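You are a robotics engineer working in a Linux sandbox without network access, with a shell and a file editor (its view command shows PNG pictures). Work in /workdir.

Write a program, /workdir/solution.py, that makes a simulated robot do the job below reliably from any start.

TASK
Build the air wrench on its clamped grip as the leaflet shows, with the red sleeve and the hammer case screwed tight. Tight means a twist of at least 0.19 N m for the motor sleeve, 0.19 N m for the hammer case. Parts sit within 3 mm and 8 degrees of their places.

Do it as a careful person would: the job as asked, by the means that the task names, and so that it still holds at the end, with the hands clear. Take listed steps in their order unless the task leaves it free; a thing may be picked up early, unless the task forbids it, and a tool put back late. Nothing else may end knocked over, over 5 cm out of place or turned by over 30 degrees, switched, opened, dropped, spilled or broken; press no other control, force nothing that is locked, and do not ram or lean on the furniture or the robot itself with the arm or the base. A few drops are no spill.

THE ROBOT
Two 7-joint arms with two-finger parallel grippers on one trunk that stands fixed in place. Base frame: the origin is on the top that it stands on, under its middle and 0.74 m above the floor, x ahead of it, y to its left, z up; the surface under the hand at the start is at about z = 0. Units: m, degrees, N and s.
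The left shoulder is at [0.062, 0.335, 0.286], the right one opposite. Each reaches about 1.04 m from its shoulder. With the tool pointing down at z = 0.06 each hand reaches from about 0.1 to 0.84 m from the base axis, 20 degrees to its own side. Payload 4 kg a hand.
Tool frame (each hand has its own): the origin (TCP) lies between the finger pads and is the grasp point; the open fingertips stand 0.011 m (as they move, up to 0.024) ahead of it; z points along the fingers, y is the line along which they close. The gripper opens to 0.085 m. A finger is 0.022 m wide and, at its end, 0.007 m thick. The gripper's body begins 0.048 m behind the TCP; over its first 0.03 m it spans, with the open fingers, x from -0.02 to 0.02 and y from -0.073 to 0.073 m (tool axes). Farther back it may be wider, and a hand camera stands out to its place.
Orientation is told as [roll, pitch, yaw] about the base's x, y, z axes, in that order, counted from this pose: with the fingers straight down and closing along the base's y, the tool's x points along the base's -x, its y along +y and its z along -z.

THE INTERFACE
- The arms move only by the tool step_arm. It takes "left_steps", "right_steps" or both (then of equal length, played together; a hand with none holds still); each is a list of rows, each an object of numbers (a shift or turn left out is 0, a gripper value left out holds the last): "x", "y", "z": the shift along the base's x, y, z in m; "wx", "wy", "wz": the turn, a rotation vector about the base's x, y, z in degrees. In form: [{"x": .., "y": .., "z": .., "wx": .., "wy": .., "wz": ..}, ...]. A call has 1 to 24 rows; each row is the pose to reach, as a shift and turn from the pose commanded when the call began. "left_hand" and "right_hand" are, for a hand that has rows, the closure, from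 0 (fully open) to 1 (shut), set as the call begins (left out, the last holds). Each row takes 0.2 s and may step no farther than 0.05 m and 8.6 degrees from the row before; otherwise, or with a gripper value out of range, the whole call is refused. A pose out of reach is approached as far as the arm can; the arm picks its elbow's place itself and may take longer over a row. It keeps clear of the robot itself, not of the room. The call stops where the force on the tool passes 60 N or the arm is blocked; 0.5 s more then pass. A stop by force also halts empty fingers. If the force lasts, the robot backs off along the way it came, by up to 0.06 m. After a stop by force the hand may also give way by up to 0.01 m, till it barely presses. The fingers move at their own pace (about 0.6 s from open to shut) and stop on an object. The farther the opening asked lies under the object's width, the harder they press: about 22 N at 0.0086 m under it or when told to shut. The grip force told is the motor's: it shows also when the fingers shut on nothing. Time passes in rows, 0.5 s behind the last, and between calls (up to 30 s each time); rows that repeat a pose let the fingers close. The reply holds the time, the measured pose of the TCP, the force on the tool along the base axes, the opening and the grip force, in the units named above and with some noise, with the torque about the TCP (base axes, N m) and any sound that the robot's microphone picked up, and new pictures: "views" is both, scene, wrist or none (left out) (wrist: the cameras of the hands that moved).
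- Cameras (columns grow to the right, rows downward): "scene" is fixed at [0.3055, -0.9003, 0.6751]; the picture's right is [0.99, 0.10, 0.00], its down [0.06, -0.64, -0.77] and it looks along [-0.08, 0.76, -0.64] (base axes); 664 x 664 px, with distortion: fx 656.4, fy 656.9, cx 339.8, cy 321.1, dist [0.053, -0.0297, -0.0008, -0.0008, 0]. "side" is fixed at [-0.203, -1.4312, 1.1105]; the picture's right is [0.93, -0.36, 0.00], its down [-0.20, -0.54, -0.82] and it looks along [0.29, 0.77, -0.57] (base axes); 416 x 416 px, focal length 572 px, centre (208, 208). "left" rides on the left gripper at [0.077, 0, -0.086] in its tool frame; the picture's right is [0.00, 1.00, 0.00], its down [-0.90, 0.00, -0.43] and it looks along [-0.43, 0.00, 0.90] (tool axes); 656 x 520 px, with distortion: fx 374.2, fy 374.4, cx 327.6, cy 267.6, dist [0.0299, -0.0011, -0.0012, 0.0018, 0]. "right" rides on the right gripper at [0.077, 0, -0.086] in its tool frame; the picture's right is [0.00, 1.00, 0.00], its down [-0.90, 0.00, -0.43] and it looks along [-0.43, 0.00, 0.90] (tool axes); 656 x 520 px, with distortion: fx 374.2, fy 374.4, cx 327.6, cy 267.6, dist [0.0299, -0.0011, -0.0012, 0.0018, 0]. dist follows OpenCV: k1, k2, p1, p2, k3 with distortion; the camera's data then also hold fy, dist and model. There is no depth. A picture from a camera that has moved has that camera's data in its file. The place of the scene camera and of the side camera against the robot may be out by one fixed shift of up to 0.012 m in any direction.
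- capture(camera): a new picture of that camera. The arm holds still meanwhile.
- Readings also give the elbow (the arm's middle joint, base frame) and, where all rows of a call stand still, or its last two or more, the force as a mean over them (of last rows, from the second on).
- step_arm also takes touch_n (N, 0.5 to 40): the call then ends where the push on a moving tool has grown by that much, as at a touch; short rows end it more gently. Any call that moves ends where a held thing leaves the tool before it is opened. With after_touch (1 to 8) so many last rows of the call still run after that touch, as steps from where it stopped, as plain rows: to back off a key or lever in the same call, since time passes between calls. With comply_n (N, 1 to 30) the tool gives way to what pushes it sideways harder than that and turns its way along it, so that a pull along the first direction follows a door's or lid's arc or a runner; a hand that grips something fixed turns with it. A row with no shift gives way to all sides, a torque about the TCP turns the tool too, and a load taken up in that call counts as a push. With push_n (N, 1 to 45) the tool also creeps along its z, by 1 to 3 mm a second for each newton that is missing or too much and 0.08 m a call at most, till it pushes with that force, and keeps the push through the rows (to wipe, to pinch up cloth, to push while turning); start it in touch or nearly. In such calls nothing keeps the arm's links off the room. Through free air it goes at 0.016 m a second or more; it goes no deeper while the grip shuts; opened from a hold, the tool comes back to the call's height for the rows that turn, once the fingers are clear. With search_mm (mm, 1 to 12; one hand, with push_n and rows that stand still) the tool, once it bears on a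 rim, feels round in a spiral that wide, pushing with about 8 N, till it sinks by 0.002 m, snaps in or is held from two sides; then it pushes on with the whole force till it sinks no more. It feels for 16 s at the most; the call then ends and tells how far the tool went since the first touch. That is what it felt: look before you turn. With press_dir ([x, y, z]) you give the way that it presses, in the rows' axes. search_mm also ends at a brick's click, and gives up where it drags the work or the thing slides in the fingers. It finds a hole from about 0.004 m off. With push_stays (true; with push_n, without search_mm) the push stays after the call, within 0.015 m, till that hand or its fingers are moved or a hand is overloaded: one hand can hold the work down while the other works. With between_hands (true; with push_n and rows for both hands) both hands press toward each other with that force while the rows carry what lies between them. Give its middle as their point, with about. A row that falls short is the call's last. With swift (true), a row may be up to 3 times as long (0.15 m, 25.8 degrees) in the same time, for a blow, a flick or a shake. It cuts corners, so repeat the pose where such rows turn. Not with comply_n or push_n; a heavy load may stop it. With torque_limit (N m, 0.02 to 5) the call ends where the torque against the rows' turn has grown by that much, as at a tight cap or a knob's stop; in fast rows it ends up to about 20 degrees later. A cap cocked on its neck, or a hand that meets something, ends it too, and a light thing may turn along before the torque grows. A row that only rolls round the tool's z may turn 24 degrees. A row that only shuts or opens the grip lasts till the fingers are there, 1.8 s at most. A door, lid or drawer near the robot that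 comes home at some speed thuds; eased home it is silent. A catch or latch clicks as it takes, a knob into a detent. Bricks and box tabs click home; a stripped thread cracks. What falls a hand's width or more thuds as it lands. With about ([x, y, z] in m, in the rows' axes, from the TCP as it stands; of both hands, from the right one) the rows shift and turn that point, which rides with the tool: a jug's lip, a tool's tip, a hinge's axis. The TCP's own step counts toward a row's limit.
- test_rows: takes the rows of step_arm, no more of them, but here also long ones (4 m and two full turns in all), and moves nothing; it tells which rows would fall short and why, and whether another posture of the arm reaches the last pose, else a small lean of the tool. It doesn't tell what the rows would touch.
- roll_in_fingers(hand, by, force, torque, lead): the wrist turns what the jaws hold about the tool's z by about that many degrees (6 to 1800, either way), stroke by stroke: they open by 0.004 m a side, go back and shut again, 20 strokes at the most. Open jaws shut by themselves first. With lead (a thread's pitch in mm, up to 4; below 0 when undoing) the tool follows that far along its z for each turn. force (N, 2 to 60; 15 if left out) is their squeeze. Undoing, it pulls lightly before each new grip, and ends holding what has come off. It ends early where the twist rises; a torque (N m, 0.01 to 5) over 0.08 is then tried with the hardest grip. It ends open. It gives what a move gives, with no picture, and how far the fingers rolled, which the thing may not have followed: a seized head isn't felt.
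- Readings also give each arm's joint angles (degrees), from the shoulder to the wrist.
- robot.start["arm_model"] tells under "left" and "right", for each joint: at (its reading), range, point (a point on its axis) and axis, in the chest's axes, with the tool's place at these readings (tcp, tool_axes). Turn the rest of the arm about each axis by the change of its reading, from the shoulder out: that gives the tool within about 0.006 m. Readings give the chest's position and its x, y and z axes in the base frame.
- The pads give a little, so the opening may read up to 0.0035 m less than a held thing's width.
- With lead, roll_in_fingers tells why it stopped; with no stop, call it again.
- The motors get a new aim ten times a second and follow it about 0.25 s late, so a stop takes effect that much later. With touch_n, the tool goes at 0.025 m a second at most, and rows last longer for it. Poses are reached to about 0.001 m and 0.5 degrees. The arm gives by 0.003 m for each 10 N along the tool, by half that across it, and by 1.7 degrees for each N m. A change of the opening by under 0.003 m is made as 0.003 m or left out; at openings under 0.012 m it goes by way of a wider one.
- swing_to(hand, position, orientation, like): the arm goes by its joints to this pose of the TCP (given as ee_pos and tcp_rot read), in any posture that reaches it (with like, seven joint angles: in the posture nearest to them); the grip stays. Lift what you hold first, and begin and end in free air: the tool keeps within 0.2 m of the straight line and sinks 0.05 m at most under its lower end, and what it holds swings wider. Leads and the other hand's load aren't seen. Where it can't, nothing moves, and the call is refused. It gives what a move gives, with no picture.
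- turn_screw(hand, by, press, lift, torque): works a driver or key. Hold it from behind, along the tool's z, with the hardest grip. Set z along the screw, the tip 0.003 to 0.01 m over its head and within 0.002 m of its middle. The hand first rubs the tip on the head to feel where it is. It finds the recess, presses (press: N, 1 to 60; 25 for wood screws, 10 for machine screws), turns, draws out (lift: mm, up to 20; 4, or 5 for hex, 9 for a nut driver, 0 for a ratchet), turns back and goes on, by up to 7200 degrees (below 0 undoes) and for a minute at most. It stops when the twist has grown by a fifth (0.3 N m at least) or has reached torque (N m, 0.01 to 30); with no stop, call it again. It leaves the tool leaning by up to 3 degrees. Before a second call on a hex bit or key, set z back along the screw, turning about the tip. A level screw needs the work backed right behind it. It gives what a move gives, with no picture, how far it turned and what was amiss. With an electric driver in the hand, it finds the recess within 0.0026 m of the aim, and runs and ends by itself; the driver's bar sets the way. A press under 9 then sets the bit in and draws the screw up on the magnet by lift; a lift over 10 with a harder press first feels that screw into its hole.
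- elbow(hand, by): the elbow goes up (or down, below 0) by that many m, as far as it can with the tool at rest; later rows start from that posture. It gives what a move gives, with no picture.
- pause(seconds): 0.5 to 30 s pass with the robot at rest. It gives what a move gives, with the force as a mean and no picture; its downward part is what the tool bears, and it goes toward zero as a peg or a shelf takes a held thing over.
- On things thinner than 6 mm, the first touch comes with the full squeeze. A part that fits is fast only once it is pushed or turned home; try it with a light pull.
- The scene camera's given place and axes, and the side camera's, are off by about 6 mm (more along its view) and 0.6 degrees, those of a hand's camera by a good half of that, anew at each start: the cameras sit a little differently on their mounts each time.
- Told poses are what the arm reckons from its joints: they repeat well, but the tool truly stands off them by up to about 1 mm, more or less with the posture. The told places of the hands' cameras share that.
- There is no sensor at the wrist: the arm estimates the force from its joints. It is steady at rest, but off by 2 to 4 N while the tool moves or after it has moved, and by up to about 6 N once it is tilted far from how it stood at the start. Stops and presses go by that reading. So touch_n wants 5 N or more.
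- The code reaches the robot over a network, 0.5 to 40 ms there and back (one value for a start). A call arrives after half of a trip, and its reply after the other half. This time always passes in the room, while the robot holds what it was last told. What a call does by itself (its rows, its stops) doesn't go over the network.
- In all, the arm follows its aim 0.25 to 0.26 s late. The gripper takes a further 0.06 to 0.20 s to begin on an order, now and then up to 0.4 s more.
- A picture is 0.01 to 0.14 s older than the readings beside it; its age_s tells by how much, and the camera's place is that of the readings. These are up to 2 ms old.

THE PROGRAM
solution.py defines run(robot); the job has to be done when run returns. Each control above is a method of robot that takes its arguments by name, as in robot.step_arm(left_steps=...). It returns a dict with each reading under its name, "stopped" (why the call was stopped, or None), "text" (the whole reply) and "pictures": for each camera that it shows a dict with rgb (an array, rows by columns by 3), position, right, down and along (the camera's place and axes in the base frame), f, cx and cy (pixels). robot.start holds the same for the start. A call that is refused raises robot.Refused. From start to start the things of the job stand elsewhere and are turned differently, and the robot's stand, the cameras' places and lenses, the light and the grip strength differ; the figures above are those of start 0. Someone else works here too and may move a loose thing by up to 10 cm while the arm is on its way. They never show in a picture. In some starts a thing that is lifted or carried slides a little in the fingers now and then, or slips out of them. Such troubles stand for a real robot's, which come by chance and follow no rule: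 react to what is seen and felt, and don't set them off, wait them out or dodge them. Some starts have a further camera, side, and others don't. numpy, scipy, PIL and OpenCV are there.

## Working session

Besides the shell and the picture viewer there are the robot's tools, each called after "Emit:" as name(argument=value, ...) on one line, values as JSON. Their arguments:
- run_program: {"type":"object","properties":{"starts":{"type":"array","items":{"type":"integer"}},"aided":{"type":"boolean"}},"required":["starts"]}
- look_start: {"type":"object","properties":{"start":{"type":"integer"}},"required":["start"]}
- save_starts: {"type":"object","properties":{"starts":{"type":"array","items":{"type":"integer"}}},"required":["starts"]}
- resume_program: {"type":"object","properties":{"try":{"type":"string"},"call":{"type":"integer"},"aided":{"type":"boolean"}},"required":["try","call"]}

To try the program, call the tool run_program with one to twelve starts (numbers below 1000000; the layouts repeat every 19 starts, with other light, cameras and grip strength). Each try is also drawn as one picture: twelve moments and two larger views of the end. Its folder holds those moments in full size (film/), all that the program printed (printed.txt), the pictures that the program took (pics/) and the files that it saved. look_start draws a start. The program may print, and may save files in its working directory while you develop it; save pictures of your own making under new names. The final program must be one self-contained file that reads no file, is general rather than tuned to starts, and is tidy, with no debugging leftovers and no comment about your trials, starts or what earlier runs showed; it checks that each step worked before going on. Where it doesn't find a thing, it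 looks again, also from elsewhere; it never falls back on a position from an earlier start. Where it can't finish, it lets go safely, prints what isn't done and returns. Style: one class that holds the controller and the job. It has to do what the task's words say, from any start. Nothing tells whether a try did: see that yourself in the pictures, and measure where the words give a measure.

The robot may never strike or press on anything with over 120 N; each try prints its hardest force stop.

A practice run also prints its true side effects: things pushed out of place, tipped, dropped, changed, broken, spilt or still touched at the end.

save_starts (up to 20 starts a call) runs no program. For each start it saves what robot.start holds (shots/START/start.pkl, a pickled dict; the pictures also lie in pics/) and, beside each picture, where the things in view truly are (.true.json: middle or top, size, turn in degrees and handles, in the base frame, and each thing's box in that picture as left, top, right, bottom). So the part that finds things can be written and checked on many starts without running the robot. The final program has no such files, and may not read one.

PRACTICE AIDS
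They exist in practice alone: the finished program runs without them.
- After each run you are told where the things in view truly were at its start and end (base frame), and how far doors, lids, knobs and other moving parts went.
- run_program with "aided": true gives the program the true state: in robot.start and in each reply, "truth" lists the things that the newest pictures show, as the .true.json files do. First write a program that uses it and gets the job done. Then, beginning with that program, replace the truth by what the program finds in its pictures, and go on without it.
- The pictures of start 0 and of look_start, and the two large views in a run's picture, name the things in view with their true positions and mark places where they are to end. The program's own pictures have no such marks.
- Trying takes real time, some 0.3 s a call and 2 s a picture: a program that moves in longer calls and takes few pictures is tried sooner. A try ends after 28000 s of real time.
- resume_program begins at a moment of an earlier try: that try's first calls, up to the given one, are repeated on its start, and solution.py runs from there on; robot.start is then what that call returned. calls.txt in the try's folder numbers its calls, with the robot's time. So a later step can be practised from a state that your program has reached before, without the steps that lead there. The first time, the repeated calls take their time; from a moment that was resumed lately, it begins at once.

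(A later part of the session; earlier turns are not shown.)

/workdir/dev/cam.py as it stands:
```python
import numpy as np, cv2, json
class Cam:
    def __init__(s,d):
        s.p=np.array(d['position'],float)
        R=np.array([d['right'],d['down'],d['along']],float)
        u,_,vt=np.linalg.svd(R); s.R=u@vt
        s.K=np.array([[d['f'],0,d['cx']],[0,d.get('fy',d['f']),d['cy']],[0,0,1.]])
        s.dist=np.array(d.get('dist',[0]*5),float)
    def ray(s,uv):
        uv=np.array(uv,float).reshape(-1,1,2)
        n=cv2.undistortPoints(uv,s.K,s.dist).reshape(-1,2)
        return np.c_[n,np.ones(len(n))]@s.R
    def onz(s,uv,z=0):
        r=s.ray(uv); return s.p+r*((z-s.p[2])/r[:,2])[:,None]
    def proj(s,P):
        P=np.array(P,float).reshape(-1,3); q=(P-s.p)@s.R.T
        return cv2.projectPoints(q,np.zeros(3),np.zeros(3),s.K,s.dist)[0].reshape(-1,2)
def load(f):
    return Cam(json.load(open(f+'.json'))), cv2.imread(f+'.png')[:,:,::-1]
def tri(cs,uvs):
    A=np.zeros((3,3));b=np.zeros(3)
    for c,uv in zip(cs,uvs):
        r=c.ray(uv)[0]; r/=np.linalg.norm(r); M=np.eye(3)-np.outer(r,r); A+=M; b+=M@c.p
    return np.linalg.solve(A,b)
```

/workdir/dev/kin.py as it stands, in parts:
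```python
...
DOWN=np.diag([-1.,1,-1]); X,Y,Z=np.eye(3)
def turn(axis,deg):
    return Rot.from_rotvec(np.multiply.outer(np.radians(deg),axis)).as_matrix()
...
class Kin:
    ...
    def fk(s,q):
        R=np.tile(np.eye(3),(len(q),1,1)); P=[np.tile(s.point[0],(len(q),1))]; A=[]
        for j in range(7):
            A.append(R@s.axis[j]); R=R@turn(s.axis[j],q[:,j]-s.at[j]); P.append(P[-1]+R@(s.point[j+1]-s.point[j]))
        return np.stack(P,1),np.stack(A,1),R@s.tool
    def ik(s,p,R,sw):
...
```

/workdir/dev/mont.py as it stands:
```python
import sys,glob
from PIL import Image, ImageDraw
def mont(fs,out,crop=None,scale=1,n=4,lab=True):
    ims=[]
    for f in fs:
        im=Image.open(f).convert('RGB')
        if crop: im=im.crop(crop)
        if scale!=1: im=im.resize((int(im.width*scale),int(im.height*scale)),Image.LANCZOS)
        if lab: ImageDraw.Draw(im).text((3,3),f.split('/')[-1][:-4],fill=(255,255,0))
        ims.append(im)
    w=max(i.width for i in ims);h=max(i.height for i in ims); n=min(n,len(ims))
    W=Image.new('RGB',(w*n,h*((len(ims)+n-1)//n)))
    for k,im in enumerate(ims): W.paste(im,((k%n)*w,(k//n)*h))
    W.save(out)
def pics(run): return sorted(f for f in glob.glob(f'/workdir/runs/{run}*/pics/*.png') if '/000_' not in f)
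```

Emit:
run_program(starts=[0])

```text
start 0: the program ran to its end; ended at 172 s after 35 calls; force stops 0; side effects: none; picture: runs/006_start0/film.png
truly, at the start (base frame, m): sealed bearing middle [0.203, -0.114, 0.005], turned 110.0 degrees; sealed bearing middle [0.382, -0.182, 0.005], turned -67.0 degrees; bronze end plate middle [0.497, 0.121, 0.006], turned -7.0 degrees; vane rotor middle [0.408, -0.006, 0.041], turned -143.0 degrees; motor cylinder middle [0.24, 0.125, 0.02], turned 80.0 degrees; vane middle [0.39, 0.216, 0.023], turned 9.0 degrees; vane middle [0.396, 0.181, 0.023], turned 9.0 degrees; vane middle [0.401, 0.147, 0.023], turned 9.0 degrees; vane middle [0.407, 0.112, 0.023], turned 9.0 degrees; vane middle [0.412, 0.077, 0.023], turned 9.0 degrees; vane middle [0.418, 0.043, 0.023], turned 9.0 degrees; alloy end plate middle [0.285, 0.262, 0.006], turned -58.0 degrees; hammer cage middle [0.188, -0.281, 0.022], turned 112.0 degrees; cam bush middle [0.342, -0.23, 0.006], turned -24.0 degrees; hammer pin middle [0.422, -0.166, 0.015], turned -155.0 degrees; hammer pin middle [0.218, -0.381, 0.015], turned 102.0 degrees
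truly, at the end (base frame, m): sealed bearing middle [0.203, -0.114, 0.005], turned 110.0 degrees; sealed bearing middle [0.382, -0.182, 0.005], turned -67.0 degrees; bronze end plate middle [0.497, 0.121, 0.006], turned -7.0 degrees; vane rotor middle [0.408, -0.006, 0.041], turned -143.0 degrees; motor cylinder middle [0.24, 0.125, 0.02], turned 80.0 degrees; vane middle [0.39, 0.216, 0.023], turned 9.0 degrees; vane middle [0.396, 0.181, 0.023], turned 9.0 degrees; vane middle [0.401, 0.147, 0.023], turned 9.0 degrees; vane middle [0.407, 0.112, 0.023], turned 9.0 degrees; vane middle [0.412, 0.077, 0.023], turned 9.0 degrees; vane middle [0.418, 0.043, 0.023], turned 9.0 degrees; alloy end plate middle [0.285, 0.262, 0.006], turned -58.0 degrees; hammer cage middle [0.188, -0.281, 0.022], turned 112.0 degrees; cam bush middle [0.342, -0.23, 0.006], turned -24.0 degrees; hammer pin middle [0.422, -0.166, 0.015], turned -155.0 degrees; hammer pin middle [0.218, -0.381, 0.015], turned 102.0 degrees

right hand would fall short: row 1 (row 1: joint 4 at its end (1 is at the shoulder); short by 0.028 m and 0.0 degrees; no clear posture reaches the last pose from here; it does with the tool turned by [-14.0, 0.0, 4.0] degrees about the base axes)
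r [  0   1   0 131   0  63   0] [ 17   1  18 132   0  63   0] [ 0.2 -0.1 -0.1] [-0.1  0.1 -0.3] 8.2 None
right hand would fall short: row 1 (row 1: joint 4 at its end (1 is at the shoulder); short by 0.018 m and 0.0 degrees; no clear posture reaches the last pose from here; it does with the tool turned by [14.0, 0.0, -4.0] degrees about the base axes)
r [   0   11    0  128    0   68 -180] [  18   11   22  129   -2   68 -174] [ 0.   0.1 -0.2] [0.1 0.2 0.2] 9.6 None
right hand would fall short: row 1 (row 1: the arm would meet the robot's body; short by 0.013 m and 0.0 degrees; no clear posture reaches the last pose from here; it does with the tool turned by [-9.0, 11.0, 5.0] degrees about the base axes)
r [  0  11   0 128   0  68   0] [ -2  10  -2 128   0  68   0] [-0.2  0.  -0.3] [-0.  -0.2 -0.2] 9.5 None
every row is in reach
r [   0   12    0  129    0   69 -180] [  16   12   20  130   -2   69 -174] [ 0.  -0.3 -0.2] [ 0.3 -0.1  0.2] 9.5 None
right hand would fall short: row 1 (row 1: the arm would meet the robot's body; short by 0.03 m and 0.0 degrees; no clear posture reaches the last pose from here; it does with the tool turned by [-9.0, 11.0, 5.0] degrees about the base axes)
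r [  0  12   0 129   0  69   0] [ -2  12  -2 129   0  69   0] [-0.1  0.  -0.7] [-0.1  0.1  0.3] 9.6 None
every row is in reach
r [  6   2   0 116   0  62 174] [ -3   2 -10 116   1  62 174] [-0.1 -0.2  0.3] [-0.2  0.   0. ] 9.4 None
r [ 76   6   0 123   0  52 -76] [ 74   6  -2 122   0  52 -76] [-0.2  0.1  0. ] [-0.   0.1  0.1] 13.3 None
r [ 83  11   0 116   0  53 -83] [ 82  11  -1 116   0  53 -83] [-0.4  0.3  0.3] [-0.1  0.1  0.1] 1.0 None
r [ 86  11   0 116   0  53 -86] [ 84  11  -2 116   0  53 -87] [-0.2 -0.2 -0.1] [-0.   0.1  0.1] 0.9 None
1
left_joint angles: [8.0, 6.9, -5.6, 100.7, 0.5, 72.4, 166.2]
left_elbow: [0.11, 0.328, 0.704]
right_ee_pos: [0.0798, -0.0002, 0.1999]
right_tcp_rot: [0.0, -0.1, -179.9]
right_ft_force: [3.1, 1.3, 1.1]
right_wrist_torque: [-0.05, 0.62, 0.1]
right_gripper_width: 0.0853
right_finger_force: 0.2
right_joint angles: [84.3, 11.0, -2.4, 116.1, 0.5, 53.0, -86.8]
right_elbow: [0.073, -0.2509, 0.6989]
chest position: [0.0001, 0.0001, 0.2855]
chest axes: [[1.0, 0.0, 0.0], [0.0, 1.0, 0.0], [0.0, 0.0, 1.0]]
```

```bash
cd /workdir; head -30 runs/006_start0/printed.txt | cut -c1-330; cd dev; python3 -c "
from mont import *
f=pics('006')
mont(f[:3],'../my/a.png',(100,0,560,520),1,3)
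"
```

```text
l [-13  22   0 115 -56  73 -44] [-12  21   2 116 -57  73 -44] [ 0.2 -0.1 -0.2] [ 0.2 -0.2  0. ] 9.8 None
r [ 35  28   0 102   0  51 145] [ 33  28  -2 101   1  51 144] [ 0.3 -0.2  0.1] [-0.1  0.2 -0.2] 15.3 None
r [  35   28    0  102    0   51 -125] [  35   28    1  102    0   50 -124] [ 0.  -0.1  0.1] [ 0.1 -0.2  0.3] 14.2 None
r [ 35  28   0 102   0  51 -35] [ 34  28  -1 102   0  51 -35] [-0.5  0.  -0.4] [-0.1  0.1 -0.2] 5.3 None
r [ 69  35  52 103 -32  58 -94] [ 68  35  51 103 -31  58 -95] [ 0.   0.3 -0.1] [-0.2  0.  -0.2] 3.8 None
[68.4, 33.5, 51.2, 102.3, -30.1, 59.0, -95.7]
l [ 13   7   0 101   0  73 167] [  8   7  -6 101   0  72 166] [-0.1 -0.4 -0.6] [-0.2 -0.   0.1] 11.3 None
r [ 41   9   0 118   0  53 139] [ 41   9   0 118   0  52 139] [ 0.3 -0.1 -0.3] [ 0.1 -0.2  0. ] 12.5 None
[40.3, 18.7, -1.0, 125.4, 0.6, 36.0, 138.2]
[38.9, 9.6, -2.2, 118.1, 0.5, 52.3, 138.5]
r [  -9   20  -63  117   22   56 -125] [  -9   20  -63  116   22   56 -125] [ 0.2 -0.4 -0.2] [-0.1  0.2  0.3] 14.0 None
[1.3, 28.9, -53.2, 123.9, 34.1, 43.3, -137.3]
[-9.8, 20.3, -64.4, 116.7, 22.2, 56.1, -126.0]
r [   0    1    0  131    0   63 -180] [  82   20  103  133  -14   67 -149] [-0.3  0.1 -0. ] [-0.1  0.3  0.1] 8.1 None
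right hand would fall short: row 1 (row 1: joint 4 at its end (1 is at the shoulder); short by 0.028 m and 0.0 degrees; no clear posture reaches the last pose from here; it does with the tool turned by [-14.0, 0.0, 4.0] degrees about the base axes)
r [  0   1   0 131   0  63   0] [ 17   1  18 132   0  63   0] [ 0.2 -0.1 -0.1] [-0.1  0.1 -0.3] 8.2 None
right hand would fall short: row 1 (row 1: joint 4 at its end (1 is at the shoulder); short by 0.018 m and 0.0 degrees; no clear posture reaches the last pose from here; it does with the tool turned by [14.0, 0.0, -4.0] degrees about the base axes)
r [   0   11    0  128    0   68 -180] [  18   11   22  129   -2   68 -174] [ 0.   0.1 -0.2] [0.1 0.2 0.2] 9.6 None
right hand would fall short: row 1 (row 1: the arm would meet the robot's body; short by 0.013 m and 0.0 degrees; no clear posture reaches the last pose from here; it does with the tool turned by [-9.0, 11.0, 5.0] degrees about the base axes)
r [  0  11   0 128   0  68   0] [ -2  10  -2 128   0  68   0] [-0.2  0.  -0.3] [-0.  -0.2 -0.2] 9.5 None
every row is in reach
r [   0   12    0  129    0   69 -180] [  16   12   20  130   -2   69 -174] [ 0.  -0.3 -0.2] [ 0.3 -0.1  0.2] 9.5 None
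right hand would fall short: row 1 (row 1: the arm would meet the robot's body; short by 0.03 m and 0.0 degrees; no clear posture reaches the last pose from here; it does with the tool turned by [-9.0, 11.0, 5.0] degrees about the base axes)
r [  0  12   0 129   0  69   0] [ -2  12  -2 129   0  69   0] [-0.1  0.  -0.7] [-0.1  0.1  0.3] 9.6 None
every row is in reach
r [  6   2   0 116   0  62 174] [ -3   2 -10 116   1  62 174] [-0.1 -0.2  0.3] [-0.2  0.   0. ] 9.4 None
r [ 76   6   0 123   0  52 -76] [ 74   6  -2 122   0  52 -76] [-0.2  0.1  0. ] [-0.   0.1  0.1] 13.3 None
r [ 83  11   0 116   0  53 -83] [ 82  11  -1 116   0  53 -83] [-0.4  0.3  0.3] [-0.1  0.1  0.1] 1.0 None
r [ 86  11   0 116   0  53 -86] [ 84  11  -2 116   0  53 -87] [-0.2 -0.2 -0.1] [-0.   0.1  0.1] 0.9 None
1
```

View /workdir/my/a.png

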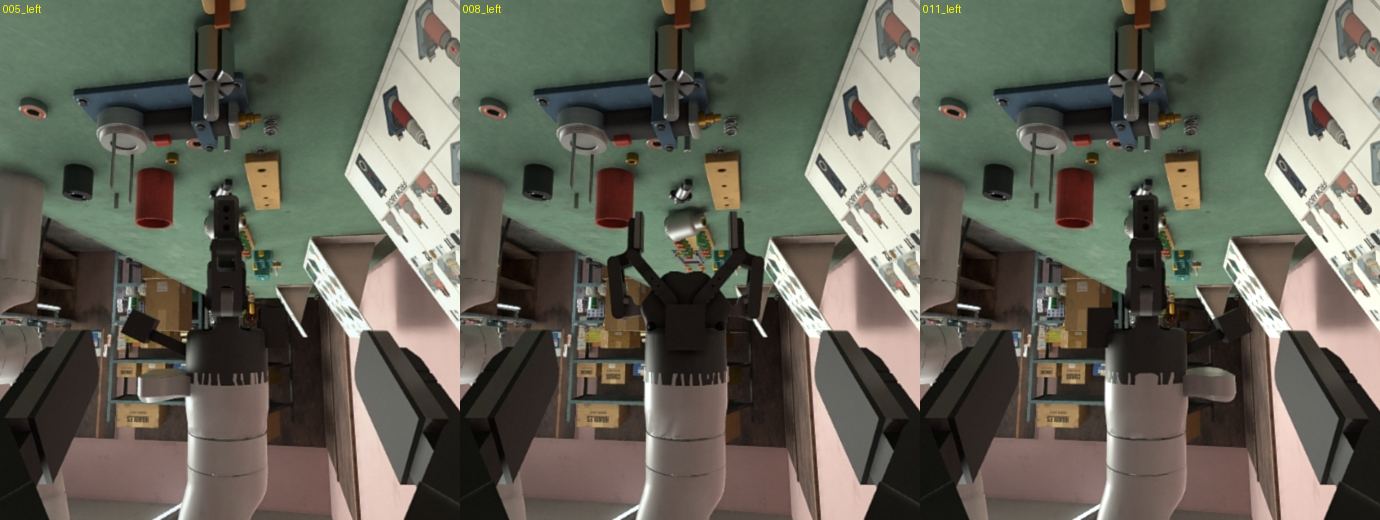

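```bash
cd /workdir
cd dev; cat > rect.py <<'E'
from cam import *
def rect(c,im,o,u,v,hw,hh,res=0.0002,grid=0.01):
    o,u,v=map(lambda a:np.array(a,float),(o,u,v))
    a,b=np.meshgrid(np.arange(-hw,hw,res),np.arange(hh,-hh,-res))
    P=o+a[...,None]*u+b[...,None]*v
    q=c.proj(P).reshape(*a.shape,2).astype(np.float32)
    out=cv2.remap(np.ascontiguousarray(im),q[...,0],q[...,1],cv2.INTER_CUBIC)
    out=(255*(out/255.)**0.6).astype(np.uint8)
    if grid:
        g=out.copy()
        for k in range(-int(hw/grid),int(hw/grid)+1):
            x=int(round((k*grid+hw)/res)); cv2.line(g,(x,0),(x,9999),(0,255,255) if k else (255,255,0),1); cv2.putText(out,str(round(k*grid*1000)),(x+1,10),0,0.33,(255,255,0))
        for k in range(-int(hh/grid),int(hh/grid)+1):
            y=int(round((hh-k*grid)/res)); cv2.line(g,(0,y),(9999,y),(0,255,255) if k else (255,255,0),1); cv2.putText(out,str(round(k*grid*1000)),(1,y-1),0,0.33,(255,255,0))
        out=cv2.addWeighted(out,0.7,g,0.3,0)
    return out
def save(ims,f='../my/a.png'):
    h=max(i.shape[0] for i in ims)
    cv2.imwrite(f,np.hstack([np.pad(i,((0,h-i.shape[0]),(0,2),(0,0))) for i in ims])[:,:,::-1])
E
ls ../runs/006_start0/pics | grep png | tr '\n' ' '; python3 -c "
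from rect import *
from mont import pics
o=[]
for f in [pics('006')[i] for i in (2,1,4)]:
    c,im=load(f[:-4]); o.append(rect(c,im,[0.42,-0.08,0.15+0.08],[1,0,0],[0,0,1],0.115,0.125,0.0004,0.02))
save(o)
"
```

```text
000_left.png 000_right.png 000_scene.png 000_side.png 005_left.png 008_left.png 011_left.png 013_left.png 016_left.png 
```

View /workdir/my/a.png

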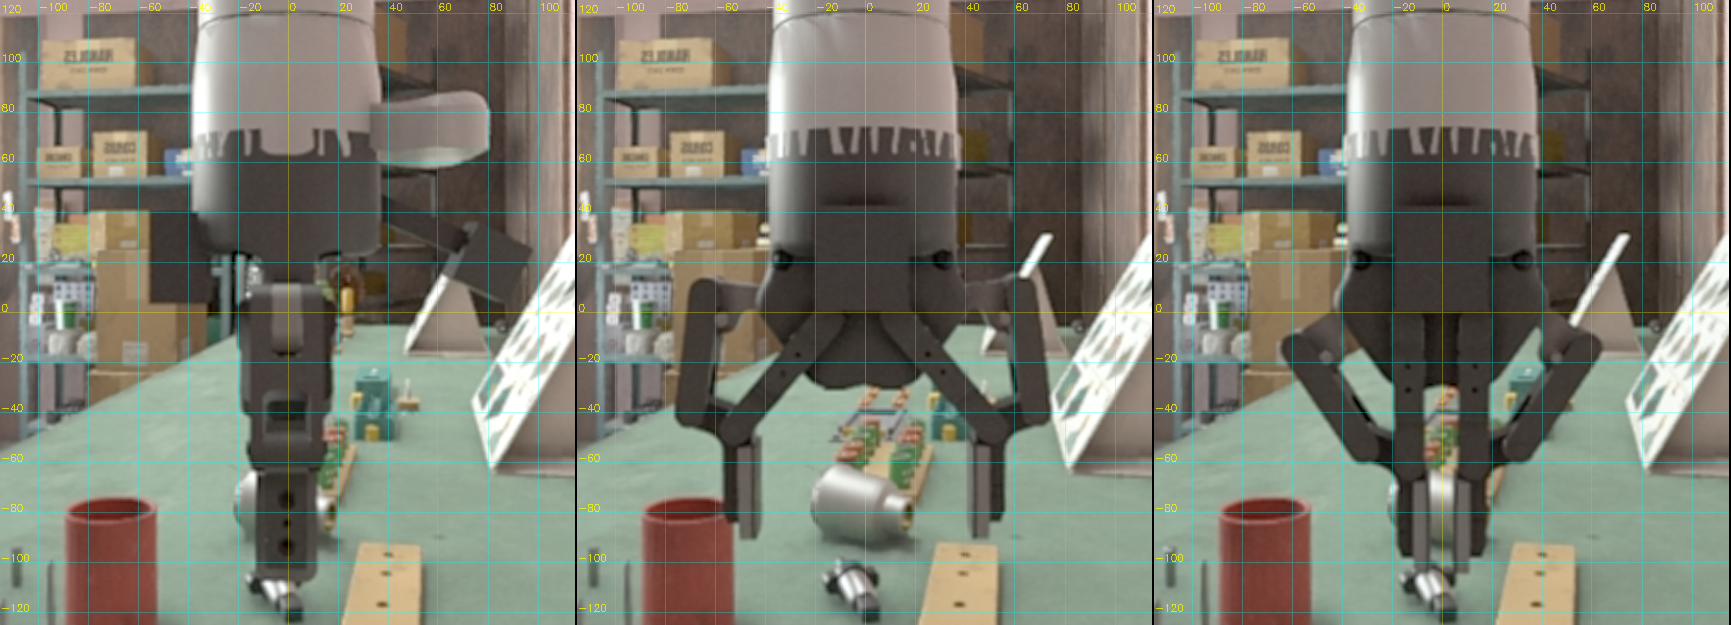

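```bash
cd /workdir
cat > dev/core0.py <<'E'
import numpy as np, math, pickle, time
from scipy.spatial.transform import Rotation as Rot
from kin import *
def frame(p,R=np.eye(3)):
    T=np.eye(4); T[:3,:3]=R; T[:3,3]=p; return T
def rv(R): return Rot.from_matrix(R).as_rotvec(degrees=True)
class Core:
    def __init__(s,robot):
        s.robot=robot; s.state=robot.start; s.K={h:Kin(robot.start,h) for h in('left','right')}
        s.aim={h:s.pose(h) for h in s.K}; s.views=[]
    def pose(s,h):
        return frame(s.state[h+'_ee_pos'],Rot.from_euler('xyz',s.state[h+'_tcp_rot'],degrees=True).as_matrix()@DOWN)
    def q(s,h): return np.array(s.state[h+'_joint angles'])
    def follow(s,h,Ts,**kw):
        for i in range(0,len(Ts),18):
            A=s.aim[h]
            rows=[dict(zip(('x','y','z','wx','wy','wz'),map(float,np.r_[T[:3,3]-A[:3,3],rv(T[:3,:3]@A[:3,:3].T)]))) for T in Ts[i:i+18]]
            s.state=s.robot.step_arm(**{h+'_steps':rows},**kw); s.aim[h]=Ts[i:i+18][-1]
            if s.state['stopped'] or np.linalg.norm(s.pose(h)[:3,3]-s.aim[h][:3,3])>0.004:
                print('STOP',s.state['stopped'],s.state['text'][-300:]); s.aim[h]=s.pose(h); return False
        return True
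    def line(s,A,B,step=0.048,rstep=8.4):
        d=B[:3,3]-A[:3,3]; w=rv(B[:3,:3]@A[:3,:3].T)
        n=max(1,math.ceil(np.linalg.norm(d)/step),math.ceil(np.linalg.norm(w)/rstep))
        return [frame(A[:3,3]+d*k/n,Rot.from_rotvec(w*k/n,degrees=True).as_matrix()@A[:3,:3]) for k in range(1,n+1)]
    def move(s,h,T,hold=0,**kw): return s.follow(h,s.line(s.aim[h],T)+[T]*hold,**kw)
    def roll(s,h,deg):
        n=math.ceil(abs(deg)/160)
        for _ in range(n):
            m=math.ceil(abs(deg/n)/23); A=s.aim[h]
            s.follow(h,[A@frame([0,0,0],turn(Z,deg/n*k/m)) for k in range(1,m+1)])
    def travel(s,h,T):
        k=s.K[h]; q1=k.ik(T[:3,3],T[:3,:3],0)[0][0]; q0=s.q(h); t=s.state['time']
        if abs(q1[6]-q0[6])>60:
            s.roll(h,(q1[6]-q0[6])*k.sign[6]); qq=s.q(h); print('  roll',q0.round(),qq.round()); q0=qq
        u=np.linspace(0,1,200)[:,None]; P,_,R=k.fk(q0+u*(q1-q0))
        d=np.maximum(np.linalg.norm(np.diff(P[:,7],axis=0),axis=1)/0.044,np.linalg.norm(rv(R[1:]@R[:-1].transpose(0,2,1)),axis=1)/7.6).cumsum()
        n=math.ceil(d[-1]); idx=np.searchsorted(d,d[-1]*np.arange(1,n)/n)
        Ts=[]; A=s.aim[h]
        for B in [frame(P[i,7],R[i]) for i in idx]+[T]: Ts+=s.line(A,B,0.0495,8.55); A=B
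        s.follow(h,Ts+[T]); print(h,q1.round(),(s.q(h)-q1).round(),round(s.state['time']-t,1))
    def look(s,h,tag):
        r=s.robot.capture(camera=h); p=dict(r['pictures'][h]); s.state={**s.state,**r}
        p.update(hand=h,tag=tag,tool=s.pose(h),width=s.state[h+'_gripper_width'],q=s.q(h)); s.views.append(p)
E
cat > solution.py <<'E'
import sys, os, time, io, contextlib
sys.path.insert(0,'/workdir/dev')
from core0 import *
def run(robot):
    with open('log.txt','w') as f, contextlib.redirect_stdout(f): go(robot)
def go(robot):
    c=Core(robot); t0=time.time()
    v=sorted([t['centre'] for t in robot.start['truth'] if t['name']=='vane'],key=lambda c:c[1])[0]
    F=np.array([v[0]-0.118,v[1]-0.163,0])
    def station(h,x,y):
        sg=1 if h=='left' else -1
        R=turn(Z,sg*(25 if x>0.3 or abs(y)>0.15 else 0))@turn(Y,20)@DOWN
        c.travel(h,frame(np.array([x,y,0.40])-R@[0.077,0,-0.086],R)); c.look(h,'survey')
    def calib(h):
        d=F[:2]-c.K[h].sh[:2]; az=math.degrees(math.atan2(d[1],d[0]))
        c.travel(h,frame(F+[0,0,0.25],turn(Z,az+180-120)@DOWN)); c.look(h,'cal')
        c.move(h,frame(F+[0,0,0.13],c.aim[h][:3,:3]),1); c.look(h,'cal')
        for k in range(2):
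            c.roll(h,-120); c.move(h,c.aim[h]); c.look(h,'cal')
        R=c.aim[h][:3,:3]; c.move(h,frame(F+[0,0,0.13]-0.06*R[:,0],R),1,**{h+'_hand':0.7}); c.look(h,'cal')
        R=R@turn(Y,-30); c.move(h,frame(F+[0,0,0.07]-0.08*R[:,2],R),1,**{h+'_hand':0.0}); c.look(h,'cal')
        c.move(h,frame(c.aim[h][:3,3]+[0,0,0.14],R))
    station('right',0.43,-0.42); station('left',0.43,0.26)
    for x,y in((0.43,0.03),(0.22,0.05)): station('left',x,y)
    calib('left'); station('left',0.22,0.26)
    for x,y in((0.43,-0.2),(0.22,-0.18)): station('right',x,y)
    calib('right'); station('right',0.22,-0.42)
    pickle.dump(dict(views=c.views,truth=robot.start['truth'],F=F),open('views.pkl','wb'))
    print(time.time()-t0)
E
```

```text
(no output)
```

Emit:
run_program(starts=[0,12], aided=true)

```text
start 0: the program ran to its end; ended at 65 s after 55 calls; force stops 0; side effects: none; picture: runs/007_start0/film.png
truly, at the start (base frame, m): sealed bearing middle [0.203, -0.114, 0.005], turned 110.0 degrees; sealed bearing middle [0.382, -0.182, 0.005], turned -67.0 degrees; bronze end plate middle [0.497, 0.121, 0.006], turned -7.0 degrees; vane rotor middle [0.408, -0.006, 0.041], turned -143.0 degrees; motor cylinder middle [0.24, 0.125, 0.02], turned 80.0 degrees; vane middle [0.39, 0.216, 0.023], turned 9.0 degrees; vane middle [0.396, 0.181, 0.023], turned 9.0 degrees; vane middle [0.401, 0.147, 0.023], turned 9.0 degrees; vane middle [0.407, 0.112, 0.023], turned 9.0 degrees; vane middle [0.412, 0.077, 0.023], turned 9.0 degrees; vane middle [0.418, 0.043, 0.023], turned 9.0 degrees; alloy end plate middle [0.285, 0.262, 0.006], turned -58.0 degrees; hammer cage middle [0.188, -0.281, 0.022], turned 112.0 degrees; cam bush middle [0.342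, -0.23, 0.006], turned -24.0 degrees; hammer pin middle [0.422, -0.166, 0.015], turned -155.0 degrees; hammer pin middle [0.218, -0.381, 0.015], turned 102.0 degrees
truly, at the end (base frame, m): sealed bearing middle [0.203, -0.114, 0.005], turned 110.0 degrees; sealed bearing middle [0.382, -0.182, 0.005], turned -67.0 degrees; bronze end plate middle [0.497, 0.121, 0.006], turned -7.0 degrees; vane rotor middle [0.408, -0.006, 0.041], turned -143.0 degrees; motor cylinder middle [0.24, 0.125, 0.02], turned 80.0 degrees; vane middle [0.39, 0.216, 0.023], turned 9.0 degrees; vane middle [0.396, 0.181, 0.023], turned 9.0 degrees; vane middle [0.401, 0.147, 0.023], turned 9.0 degrees; vane middle [0.407, 0.112, 0.023], turned 9.0 degrees; vane middle [0.412, 0.077, 0.023], turned 9.0 degrees; vane middle [0.418, 0.043, 0.023], turned 9.0 degrees; alloy end plate middle [0.285, 0.262, 0.006], turned -58.0 degrees; hammer cage middle [0.188, -0.281, 0.022], turned 112.0 degrees; cam bush middle [0.342, -0.23, 0.006], turned -24.0 degrees; hammer pin middle [0.422, -0.166, 0.015], turned -155.0 degrees; hammer pin middle [0.218, -0.381, 0.015], turned 102.0 degrees

start 12: the program ran to its end; ended at 72 s after 55 calls; force stops 0; side effects: none; picture: runs/007_start12/film.png
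truly, at the start (base frame, m): sealed bearing middle [0.153, 0.332, 0.005], turned 93.0 degrees; sealed bearing middle [0.163, 0.509, 0.005], turned -51.0 degrees; bronze end plate middle [0.109, 0.225, 0.006], turned 57.0 degrees; vane rotor middle [0.334, -0.013, 0.041], turned -171.0 degrees; motor cylinder middle [0.22, 0.425, 0.02], turned 84.0 degrees; vane middle [0.34, 0.466, 0.023], turned 9.0 degrees; vane middle [0.346, 0.431, 0.023], turned 9.0 degrees; vane middle [0.351, 0.397, 0.023], turned 9.0 degrees; vane middle [0.357, 0.362, 0.023], turned 9.0 degrees; vane middle [0.362, 0.327, 0.023], turned 9.0 degrees; vane middle [0.368, 0.293, 0.023], turned 9.0 degrees; alloy end plate middle [0.164, 0.09, 0.006], turned 69.0 degrees; hammer cage middle [0.256, -0.051, 0.022], turned 1.0 degrees; cam bush middle [0.374, 0.225, 0.006], turned -99.0 degrees; hammer pin middle [0.439, 0.125, 0.015], turned 6.0 degrees; hammer pin middle [0.426, 0.196, 0.015], turned 1.0 degrees
truly, at the end (base frame, m): sealed bearing middle [0.153, 0.332, 0.005], turned 93.0 degrees; sealed bearing middle [0.163, 0.509, 0.005], turned -51.0 degrees; bronze end plate middle [0.109, 0.225, 0.006], turned 57.0 degrees; vane rotor middle [0.334, -0.013, 0.041], turned -171.0 degrees; motor cylinder middle [0.22, 0.425, 0.02], turned 84.0 degrees; vane middle [0.34, 0.466, 0.023], turned 9.0 degrees; vane middle [0.346, 0.431, 0.023], turned 9.0 degrees; vane middle [0.351, 0.397, 0.023], turned 9.0 degrees; vane middle [0.357, 0.362, 0.023], turned 9.0 degrees; vane middle [0.362, 0.327, 0.023], turned 9.0 degrees; vane middle [0.368, 0.293, 0.023], turned 9.0 degrees; alloy end plate middle [0.164, 0.09, 0.006], turned 69.0 degrees; hammer cage middle [0.256, -0.051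, 0.022], turned 1.0 degrees; cam bush middle [0.374, 0.225, 0.006], turned -99.0 degrees; hammer pin middle [0.439, 0.125, 0.015], turned 6.0 degrees; hammer pin middle [0.426, 0.196, 0.015], turned 1.0 degrees
```

```bash
cd /workdir; cut -c1-250 runs/007_start0/log.txt; grep -c STOP runs/007_start12/log.txt
```

```text
  roll [  32.   30.   67.   83.  -27.   85. -146.] [-49.  52. -98.  80.  53. 102. 100.]
right [-17.  31.   0.  70.  -3.  99. 172.] [-31.  19. -76.  -1.  37.   9. -36.] 7.7
left [  1.  28.   0.  75.  -9.  95. 155.] [-5.  1. -9. -0.  3. -0. -3.] 2.1
left [ 25.  36.   0.  62. -15.  95. 130.] [ -6.   1. -12.  -0.   6.  -1.  -4.] 1.9
left [ 42.  17.   0.  93. -13.  86. 141.] [-16.   1. -21.  -0.   5.  -1.  -6.] 1.8
left [ 62.  30.   0.  77.  -0.  73. 120.] [-10.   2. -18.  -1.  10.   1.  -8.] 1.7
  roll [ 86.  42.  83.  94. -67.  99. -57.] [ -0.  39. -69.  90.  11.  58.  92.]
STOP stopped in row 10 (left hand): the arm was blocked (upper arm on something outside); the commanded pose is now the measured one  N
chest position: [0.0001, 0.0001, 0.2855]
chest axes: [[1.0, 0.0, 0.0], [0.0, 1.0, 0.0], [0.0, 0.0, 1.0]]
hardest press of base, trunk or arm so far: 41 N
stops so far: 1
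stopped in row 10 (left hand): the arm was blocked (upper arm on something outside); the commanded pose is now the measured one
left [  1.   1.   0. 112.  -9.  85. 156.] [-39.  22. -71.  -6.  20.  -6. -36.] 7.2
right [  7.  29.   0.  74. -11.  94. 148.] [-33.  18. -74.  -2.  37.   4. -36.] 1.9
right [ 16.   2.   0. 110. -13.  83. 142.] [-67.  28. -97.  -1.  24.  -2. -39.] 2.0
  roll [-50.  30. -97. 109.  11.  81. 104.] [ 11.   3.  -6. 110. -13.  83. -82.]
right [  41.    5.    0.  112.   -0.   63. -120.] [-10.   0. -10.  -0.   1.  -0.  -1.] 6.1
  roll [  10.   34. -101.  118.   53.   97.   35.] [  50.    2.  -29.  118.   34.   68. -146.]
right [ -28.    6.    0.  107.    1.   87. -178.] [22. -0. 24.  1. -2. -0.  3.] 10.0
94.2419810295105
0
```

```bash
cd /workdir; cp solution.py dev/survey0.py; cat > solution.py <<'E'
import sys, os, time, io, contextlib
sys.path.insert(0,'/workdir/dev')
from core0 import *
def run(robot):
    with open('log.txt','w') as f, contextlib.redirect_stdout(f): go(robot)
def go(robot):
    c=Core(robot); h='right'; t=0
    def rep(tag):
        nonlocal t
        print(tag,c.q(h).round(),round(c.state['time']-t,1),((c.pose(h)-c.aim[h])[:3,3]*1000).round(1),c.state[h+'_elbow']); t=c.state['time']
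    def up():
        c.state=robot.elbow(hand=h,by=0.2); rep('elbow')
    up()
    c.move(h,frame([0.42,-0.2,0.25],turn(Z,30)@DOWN)); rep('go'); up()
    def roll(deg,rate):
        m=math.ceil(abs(deg)/rate); A=c.aim[h]
        c.follow(h,[A@frame([0,0,0],turn(Z,deg*k/m)) for k in range(1,m+1)]); rep('roll %d %.1f'%(deg,rate))
    sg=-1 if c.q(h)[6]<0 else 1
    for rate in (5,8.5,12):
        roll(sg*90,rate); roll(sg*90,rate); up(); roll(-sg*90,rate); roll(-sg*90,rate); up()
    roll(sg*120,8.5); up()
    for p in ([0.5,-0.45,0.2],[0.3,0.05,0.2],[0.3,-0.12,0.2],[0.2,-0.2,0.3],[0.55,-0.2,0.3]):
        d=np.array(p[:2])-c.K[h].sh[:2]; az=math.degrees(math.atan2(d[1],d[0]))
        c.travel(h,frame(p,turn(Z,az+180)@DOWN)); rep('tr'); up()
E
```

```text
(no output)
```

Emit:
run_program(starts=[0])

```text
start 0: the program ran to its end; ended at 64 s after 33 calls; force stops 0; side effects: none; picture: runs/008_start0/film.png
truly, at the start (base frame, m): sealed bearing middle [0.203, -0.114, 0.005], turned 110.0 degrees; sealed bearing middle [0.382, -0.182, 0.005], turned -67.0 degrees; bronze end plate middle [0.497, 0.121, 0.006], turned -7.0 degrees; vane rotor middle [0.408, -0.006, 0.041], turned -143.0 degrees; motor cylinder middle [0.24, 0.125, 0.02], turned 80.0 degrees; vane middle [0.39, 0.216, 0.023], turned 9.0 degrees; vane middle [0.396, 0.181, 0.023], turned 9.0 degrees; vane middle [0.401, 0.147, 0.023], turned 9.0 degrees; vane middle [0.407, 0.112, 0.023], turned 9.0 degrees; vane middle [0.412, 0.077, 0.023], turned 9.0 degrees; vane middle [0.418, 0.043, 0.023], turned 9.0 degrees; alloy end plate middle [0.285, 0.262, 0.006], turned -58.0 degrees; hammer cage middle [0.188, -0.281, 0.022], turned 112.0 degrees; cam bush middle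 [0.342, -0.23, 0.006], turned -24.0 degrees; hammer pin middle [0.422, -0.166, 0.015], turned -155.0 degrees; hammer pin middle [0.218, -0.381, 0.015], turned 102.0 degrees
truly, at the end (base frame, m): sealed bearing middle [0.203, -0.114, 0.005], turned 110.0 degrees; sealed bearing middle [0.382, -0.182, 0.005], turned -67.0 degrees; bronze end plate middle [0.497, 0.121, 0.006], turned -7.0 degrees; vane rotor middle [0.408, -0.006, 0.041], turned -143.0 degrees; motor cylinder middle [0.24, 0.125, 0.02], turned 80.0 degrees; vane middle [0.39, 0.216, 0.023], turned 9.0 degrees; vane middle [0.396, 0.181, 0.023], turned 9.0 degrees; vane middle [0.401, 0.147, 0.023], turned 9.0 degrees; vane middle [0.407, 0.112, 0.023], turned 9.0 degrees; vane middle [0.412, 0.077, 0.023], turned 9.0 degrees; vane middle [0.418, 0.043, 0.023], turned 9.0 degrees; alloy end plate middle [0.285, 0.262, 0.006], turned -58.0 degrees; hammer cage middle [0.188, -0.281, 0.022], turned 112.0 degrees; cam bush middle [0.342, -0.23, 0.006], turned -24.0 degrees; hammer pin middle [0.422, -0.166, 0.015], turned -155.0 degrees; hammer pin middle [0.218, -0.381, 0.015], turned 102.0 degrees
```

```bash
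cd /workdir; cut -c1-250 runs/008_start0/log.txt
```

```text
elbow [  16.   22.   37.   83.  -13.   80. -159.] 1.8 [0. 0. 0.] [0.2152, -0.291, 0.6751]
go [  40.   14.   25.  103.   -6.   65. -163.] 1.7 [-0.3  0.1  0.2] [0.143, -0.2679, 0.6941]
elbow [  40.   14.   25.  103.   -6.   65. -163.] 0.8 [-0.4  0.2  0.1] [0.143, -0.2679, 0.6941]
roll -90 5.0 [ 28.  14.  10. 102.  -3.  65. -77.] 4.1 [-0.1 -0.3 -0.3] [0.1511, -0.289, 0.6949]
roll -90 5.0 [ 16.  14.  -4. 102.   1.  65.   9.] 4.1 [0.1 0.  0.3] [0.1578, -0.307, 0.6938]
elbow [ 16.  14.  -4. 102.   1.  65.   9.] 0.9 [0.  0.  0.3] [0.1578, -0.307, 0.6938]
roll 90 5.0 [ 27.  14.   9. 102.  -2.  64. -77.] 4.1 [ 0.2  0.1 -0.1] [0.1511, -0.29, 0.695]
roll 90 5.0 [  38.   14.   23.  103.   -6.   65. -164.] 4.1 [-0.2  0.1  0.1] [0.1441, -0.2709, 0.694]
elbow [  38.   14.   23.  103.   -6.   65. -164.] 0.8 [-0.1  0.2  0.1] [0.1441, -0.2709, 0.694]
roll -90 8.5 [ 26.  14.   8. 102.  -2.  65. -77.] 2.7 [ 0.2 -0.3  0.1] [0.1508, -0.2913, 0.695]
roll -90 8.5 [ 15.  14.  -6. 102.   2.  65.   9.] 2.8 [ 0.1 -0.1 -0.1] [0.1591, -0.3101, 0.6938]
elbow [ 15.  14.  -6. 102.   2.  65.   9.] 0.8 [ 0.  -0.1 -0.1] [0.1581, -0.3101, 0.6938]
roll 90 8.5 [ 26.  13.   8. 102.  -2.  64. -78.] 2.7 [0.1 0.5 0.1] [0.151, -0.2921, 0.695]
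roll 90 8.5 [  37.   14.   22.  102.   -6.   65. -164.] 2.7 [-0.4  0.1  0.3] [0.1451, -0.2729, 0.6939]
elbow [  37.   14.   22.  102.   -6.   65. -163.] 0.9 [-0.4  0.   0.6] [0.1451, -0.2729, 0.6939]
roll -90 12.0 [ 26.  13.   7. 102.  -2.  64. -78.] 2.1 [0.  0.3 0.1] [0.151, -0.2919, 0.6951]
roll -90 12.0 [ 16.  14.  -4. 102.   1.  64.   9.] 2.1 [ 0.   0.2 -0.1] [0.157, -0.308, 0.6951]
elbow [ 16.  14.  -4. 102.   1.  64.   9.] 0.8 [ 0.1  0.2 -0.3] [0.157, -0.308, 0.6951]
roll 90 12.0 [ 27.  14.   9. 102.  -2.  65. -77.] 2.4 [-0.1 -0.3  0. ] [0.151, -0.29, 0.695]
roll 90 12.0 [  38.   14.   23.  102.   -6.   65. -163.] 2.1 [0.2 0.2 0.4] [0.1439, -0.271, 0.6941]
elbow [  38.   14.   23.  102.   -6.   65. -163.] 0.8 [0.1 0.1 0.3] [0.145, -0.2712, 0.6941]
roll -120 8.5 [ 22.  14.   4. 102.  -1.  65. -48.] 3.5 [-0.2  0.2  0.1] [0.1529, -0.2971, 0.695]
elbow [ 22.  14.   4. 102.  -1.  64. -49.] 0.8 [-0.2 -0.1  0.1] [0.1529, -0.2971, 0.695]
right [-15.  26.   0.  94.  -0.  60.   0.] [ 5.  0.  8.  0. -4.  0.  4.] 2.2
tr [-10.  26.   8.  94.  -4.  61.   4.] 2.2 [ 0.   0.2 -0.5] [0.2399, -0.3682, 0.664]
elbow [-10.  26.   8.  94.  -4.  61.   4.] 0.8 [0.2 0.1 0.4] [0.24, -0.367, 0.665]
STOP None reach, approached as far as the arm can: row 12 (row 12: the arm would meet the other arm; short by 0.038 m and 5.0 degrees)
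right joints allow a turn about the tool's z of: [160.0, -10.0]
chest position: [0.0001, 0.0001, 0.2855]
chest axes: [[1.0, 0.0001, 0.0], [-0.0001, 1.0, 0.0], [0.0, 0.0, 1.0]]
right [58. 25.  0. 95. -0. 60.  0.] [-24.   1. -13.  -1.   7.   0.  -6.] 2.9
tr [ 33.  26. -13.  94.   7.  60.  -6.] 2.9 [0. 0. 0.] [0.216, -0.234, 0.6652]
elbow [ 33.  26. -13.  94.   6.  60.  -6.] 0.8 [ 0.1 -0.1 -0.5] [0.216, -0.2337, 0.664]
right [ 41.   9.   0. 118.  -0.  53.   0.] [-13.   1. -14.  -0.   3.  -0.  -3.] 1.6
tr [ 28.  10. -14. 118.   3.  52.  -3.] 1.6 [-0.3 -0.7 -1. ] [0.1259, -0.2999, 0.7001]
elbow [ 28.  10. -14. 118.   3.  52.  -3.] 0.8 [-0.5 -0.4 -0.9] [0.127, -0.3001, 0.7]
right [ 43. -16.   0. 121.   0.  75.   0.] [-14.  -0. -10.   0.  -3.  -0.   5.] 1.5
tr [ 29. -16. -10. 121.  -3.  75.   6.] 1.5 [-1.2 -0.8 -0.6] [-0.039, -0.3911, 0.69]
elbow [ 29. -16. -10. 120.  -3.  75.   6.] 0.8 [-1.  -0.7 -0.7] [-0.038, -0.3898, 0.691]
right [15. 28.  0. 71. -0. 81.  0.] [ 1. -0.  3.  0. -1.  0.  1.] 2.6
tr [16. 28.  3. 71. -1. 81.  1.] 2.6 [-0.3 -1.  -0.6] [0.2501, -0.2809, 0.6579]
elbow [16. 28.  3. 71. -1. 81.  1.] 0.9 [-0.6 -0.6 -0.7] [0.2501, -0.2809, 0.6579]
```

```bash
cd /workdir
python3 - <<'E'
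s=open('dev/core0.py').read()
s=s.replace("abs(deg/n)/23","abs(deg/n)/12")
s=s.replace("round(s.state['time']-t,1))\n","round(s.state['time']-t,1))\n        if np.linalg.norm(k.fk(q1[None])[0][0,3]-s.state[h+'_elbow'])>0.05:\n            s.state=s.robot.swing_to(hand=h,position=T[:3,3].tolist(),orientation=Rot.from_matrix(T[:3,:3]@DOWN).as_euler('xyz',degrees=True).tolist(),like=q1.tolist()); print('  fix',round(s.state['time']-t,1))\n")
s=s.replace("q0=s.q(h); t=s.state['time']\n","q0=s.q(h); t=s.state['time']\n        if abs(q0[2])>40:\n            A=s.aim[h]; q=k.ik(A[:3,3],A[:3,:3],0)[0][0]\n            if abs(q[6]-q0[6])<90: s.state=s.robot.swing_to(hand=h,position=A[:3,3].tolist(),orientation=Rot.from_matrix(A[:3,:3]@DOWN).as_euler('xyz',degrees=True).tolist(),like=q.tolist()); q0=s.q(h)\n")
open('dev/core0.py','w').write(s)
s=open('dev/survey0.py').read()
s=s.replace("R=turn(Z,sg*(25 if x>0.3 or abs(y)>0.15 else 0))@turn(Y,20)@DOWN","R=turn(Y,20)@turn(Z,-sg*(35 if abs(y)>0.24 else 0))@DOWN")
s=s.replace("turn(Z,az+180-120)@DOWN","turn(Z,az+180-sg*120)@DOWN").replace("c.roll(h,-120)","c.roll(h,-sg*120)").replace("        d=F[:2]","        sg=1 if h=='left' else -1\n        d=F[:2]")
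open('dev/survey0.py','w').write(s); open('solution.py','w').write(s)
E
cd dev; python3 -c "
from core0 import *
s=pickle.load(open('../shots/0/start.pkl','rb'))
for h,sg,ps in(('left',1,[(0.43,0.26),(0.43,0.03),(0.22,0.05),(0.22,0.26)]),('right',-1,[(0.43,-0.42),(0.43,-0.2),(0.22,-0.18),(0.22,-0.42)])):
    k=Kin(s,h)
    for x,y in ps:
        print(h,x,y,[k.ik(np.array([x,y,0.4])-R@[0.077,0,-0.086],R,0)[0][0].round()[6] for R in [turn(Y,20)@turn(Z,a)@DOWN for a in(-35,0,35)]])
    F=np.array([0.3,-0.12,0.25]);d=F[:2]-k.sh[:2]; az=math.degrees(math.atan2(d[1],d[0])); print(k.ik(F,turn(Z,az+180-sg*120)@DOWN,0)[0].round())
"
```

```text
left 0.43 0.26 [np.float64(-157.0), np.float64(173.0), np.float64(142.0)]
left 0.43 0.03 [np.float64(179.0), np.float64(149.0), np.float64(118.0)]
left 0.22 0.05 [np.float64(170.0), np.float64(141.0), np.float64(109.0)]
left 0.22 0.26 [np.float64(-164.0), np.float64(168.0), np.float64(141.0)]
[[ 62.  30.   0.  77.  -0.  73. 120.]]
right 0.43 -0.42 [np.float64(160.0), np.float64(-170.0), np.float64(-140.0)]
right 0.43 -0.2 [np.float64(136.0), np.float64(166.0), np.float64(-164.0)]
right 0.22 -0.18 [np.float64(127.0), np.float64(156.0), np.float64(-176.0)]
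right 0.22 -0.42 [np.float64(168.0), np.float64(-165.0), np.float64(-137.0)]
[[ 41.   5.   0. 112.  -0.  63. 120.]]
```

```bash
cd /workdir; python3 - <<'E'
s=open('dev/survey0.py').read()
s=s.replace("R=turn(Y,20)@turn(Z,-sg*(35 if abs(y)>0.24 else 0))@DOWN","R=turn(Y,-17 if x>0.4 else 0)@turn(Z,180)@DOWN")
s=s.replace("0.43,","0.49,").replace("0.22,","0.33,").replace("0.33,0.05","0.33,0.03").replace("0.33,-0.18","0.33,-0.2")
s=s.replace("station('right',0.49,-0.42); station('left',0.49,0.26)","station('left',0.49,0.26) if robot.start['right_ee_pos'][1]<-0.1 else None\n    station('right',0.49,-0.42)\n    station('left',0.49,0.26) if robot.start['right_ee_pos'][1]>=-0.1 else None")
s=s.replace("c.travel(h,frame(F+[0,0,0.25],turn(Z,az+180-sg*120)@DOWN))","c.travel(h,frame(F+[0,0,0.25],turn(Z,az+180-sg*110)@DOWN))").replace("c.roll(h,-sg*120)","c.roll(h,-sg*110)")
open('dev/survey0.py','w').write(s); open('solution.py','w').write(s)
E
```

```text
(no output)
```

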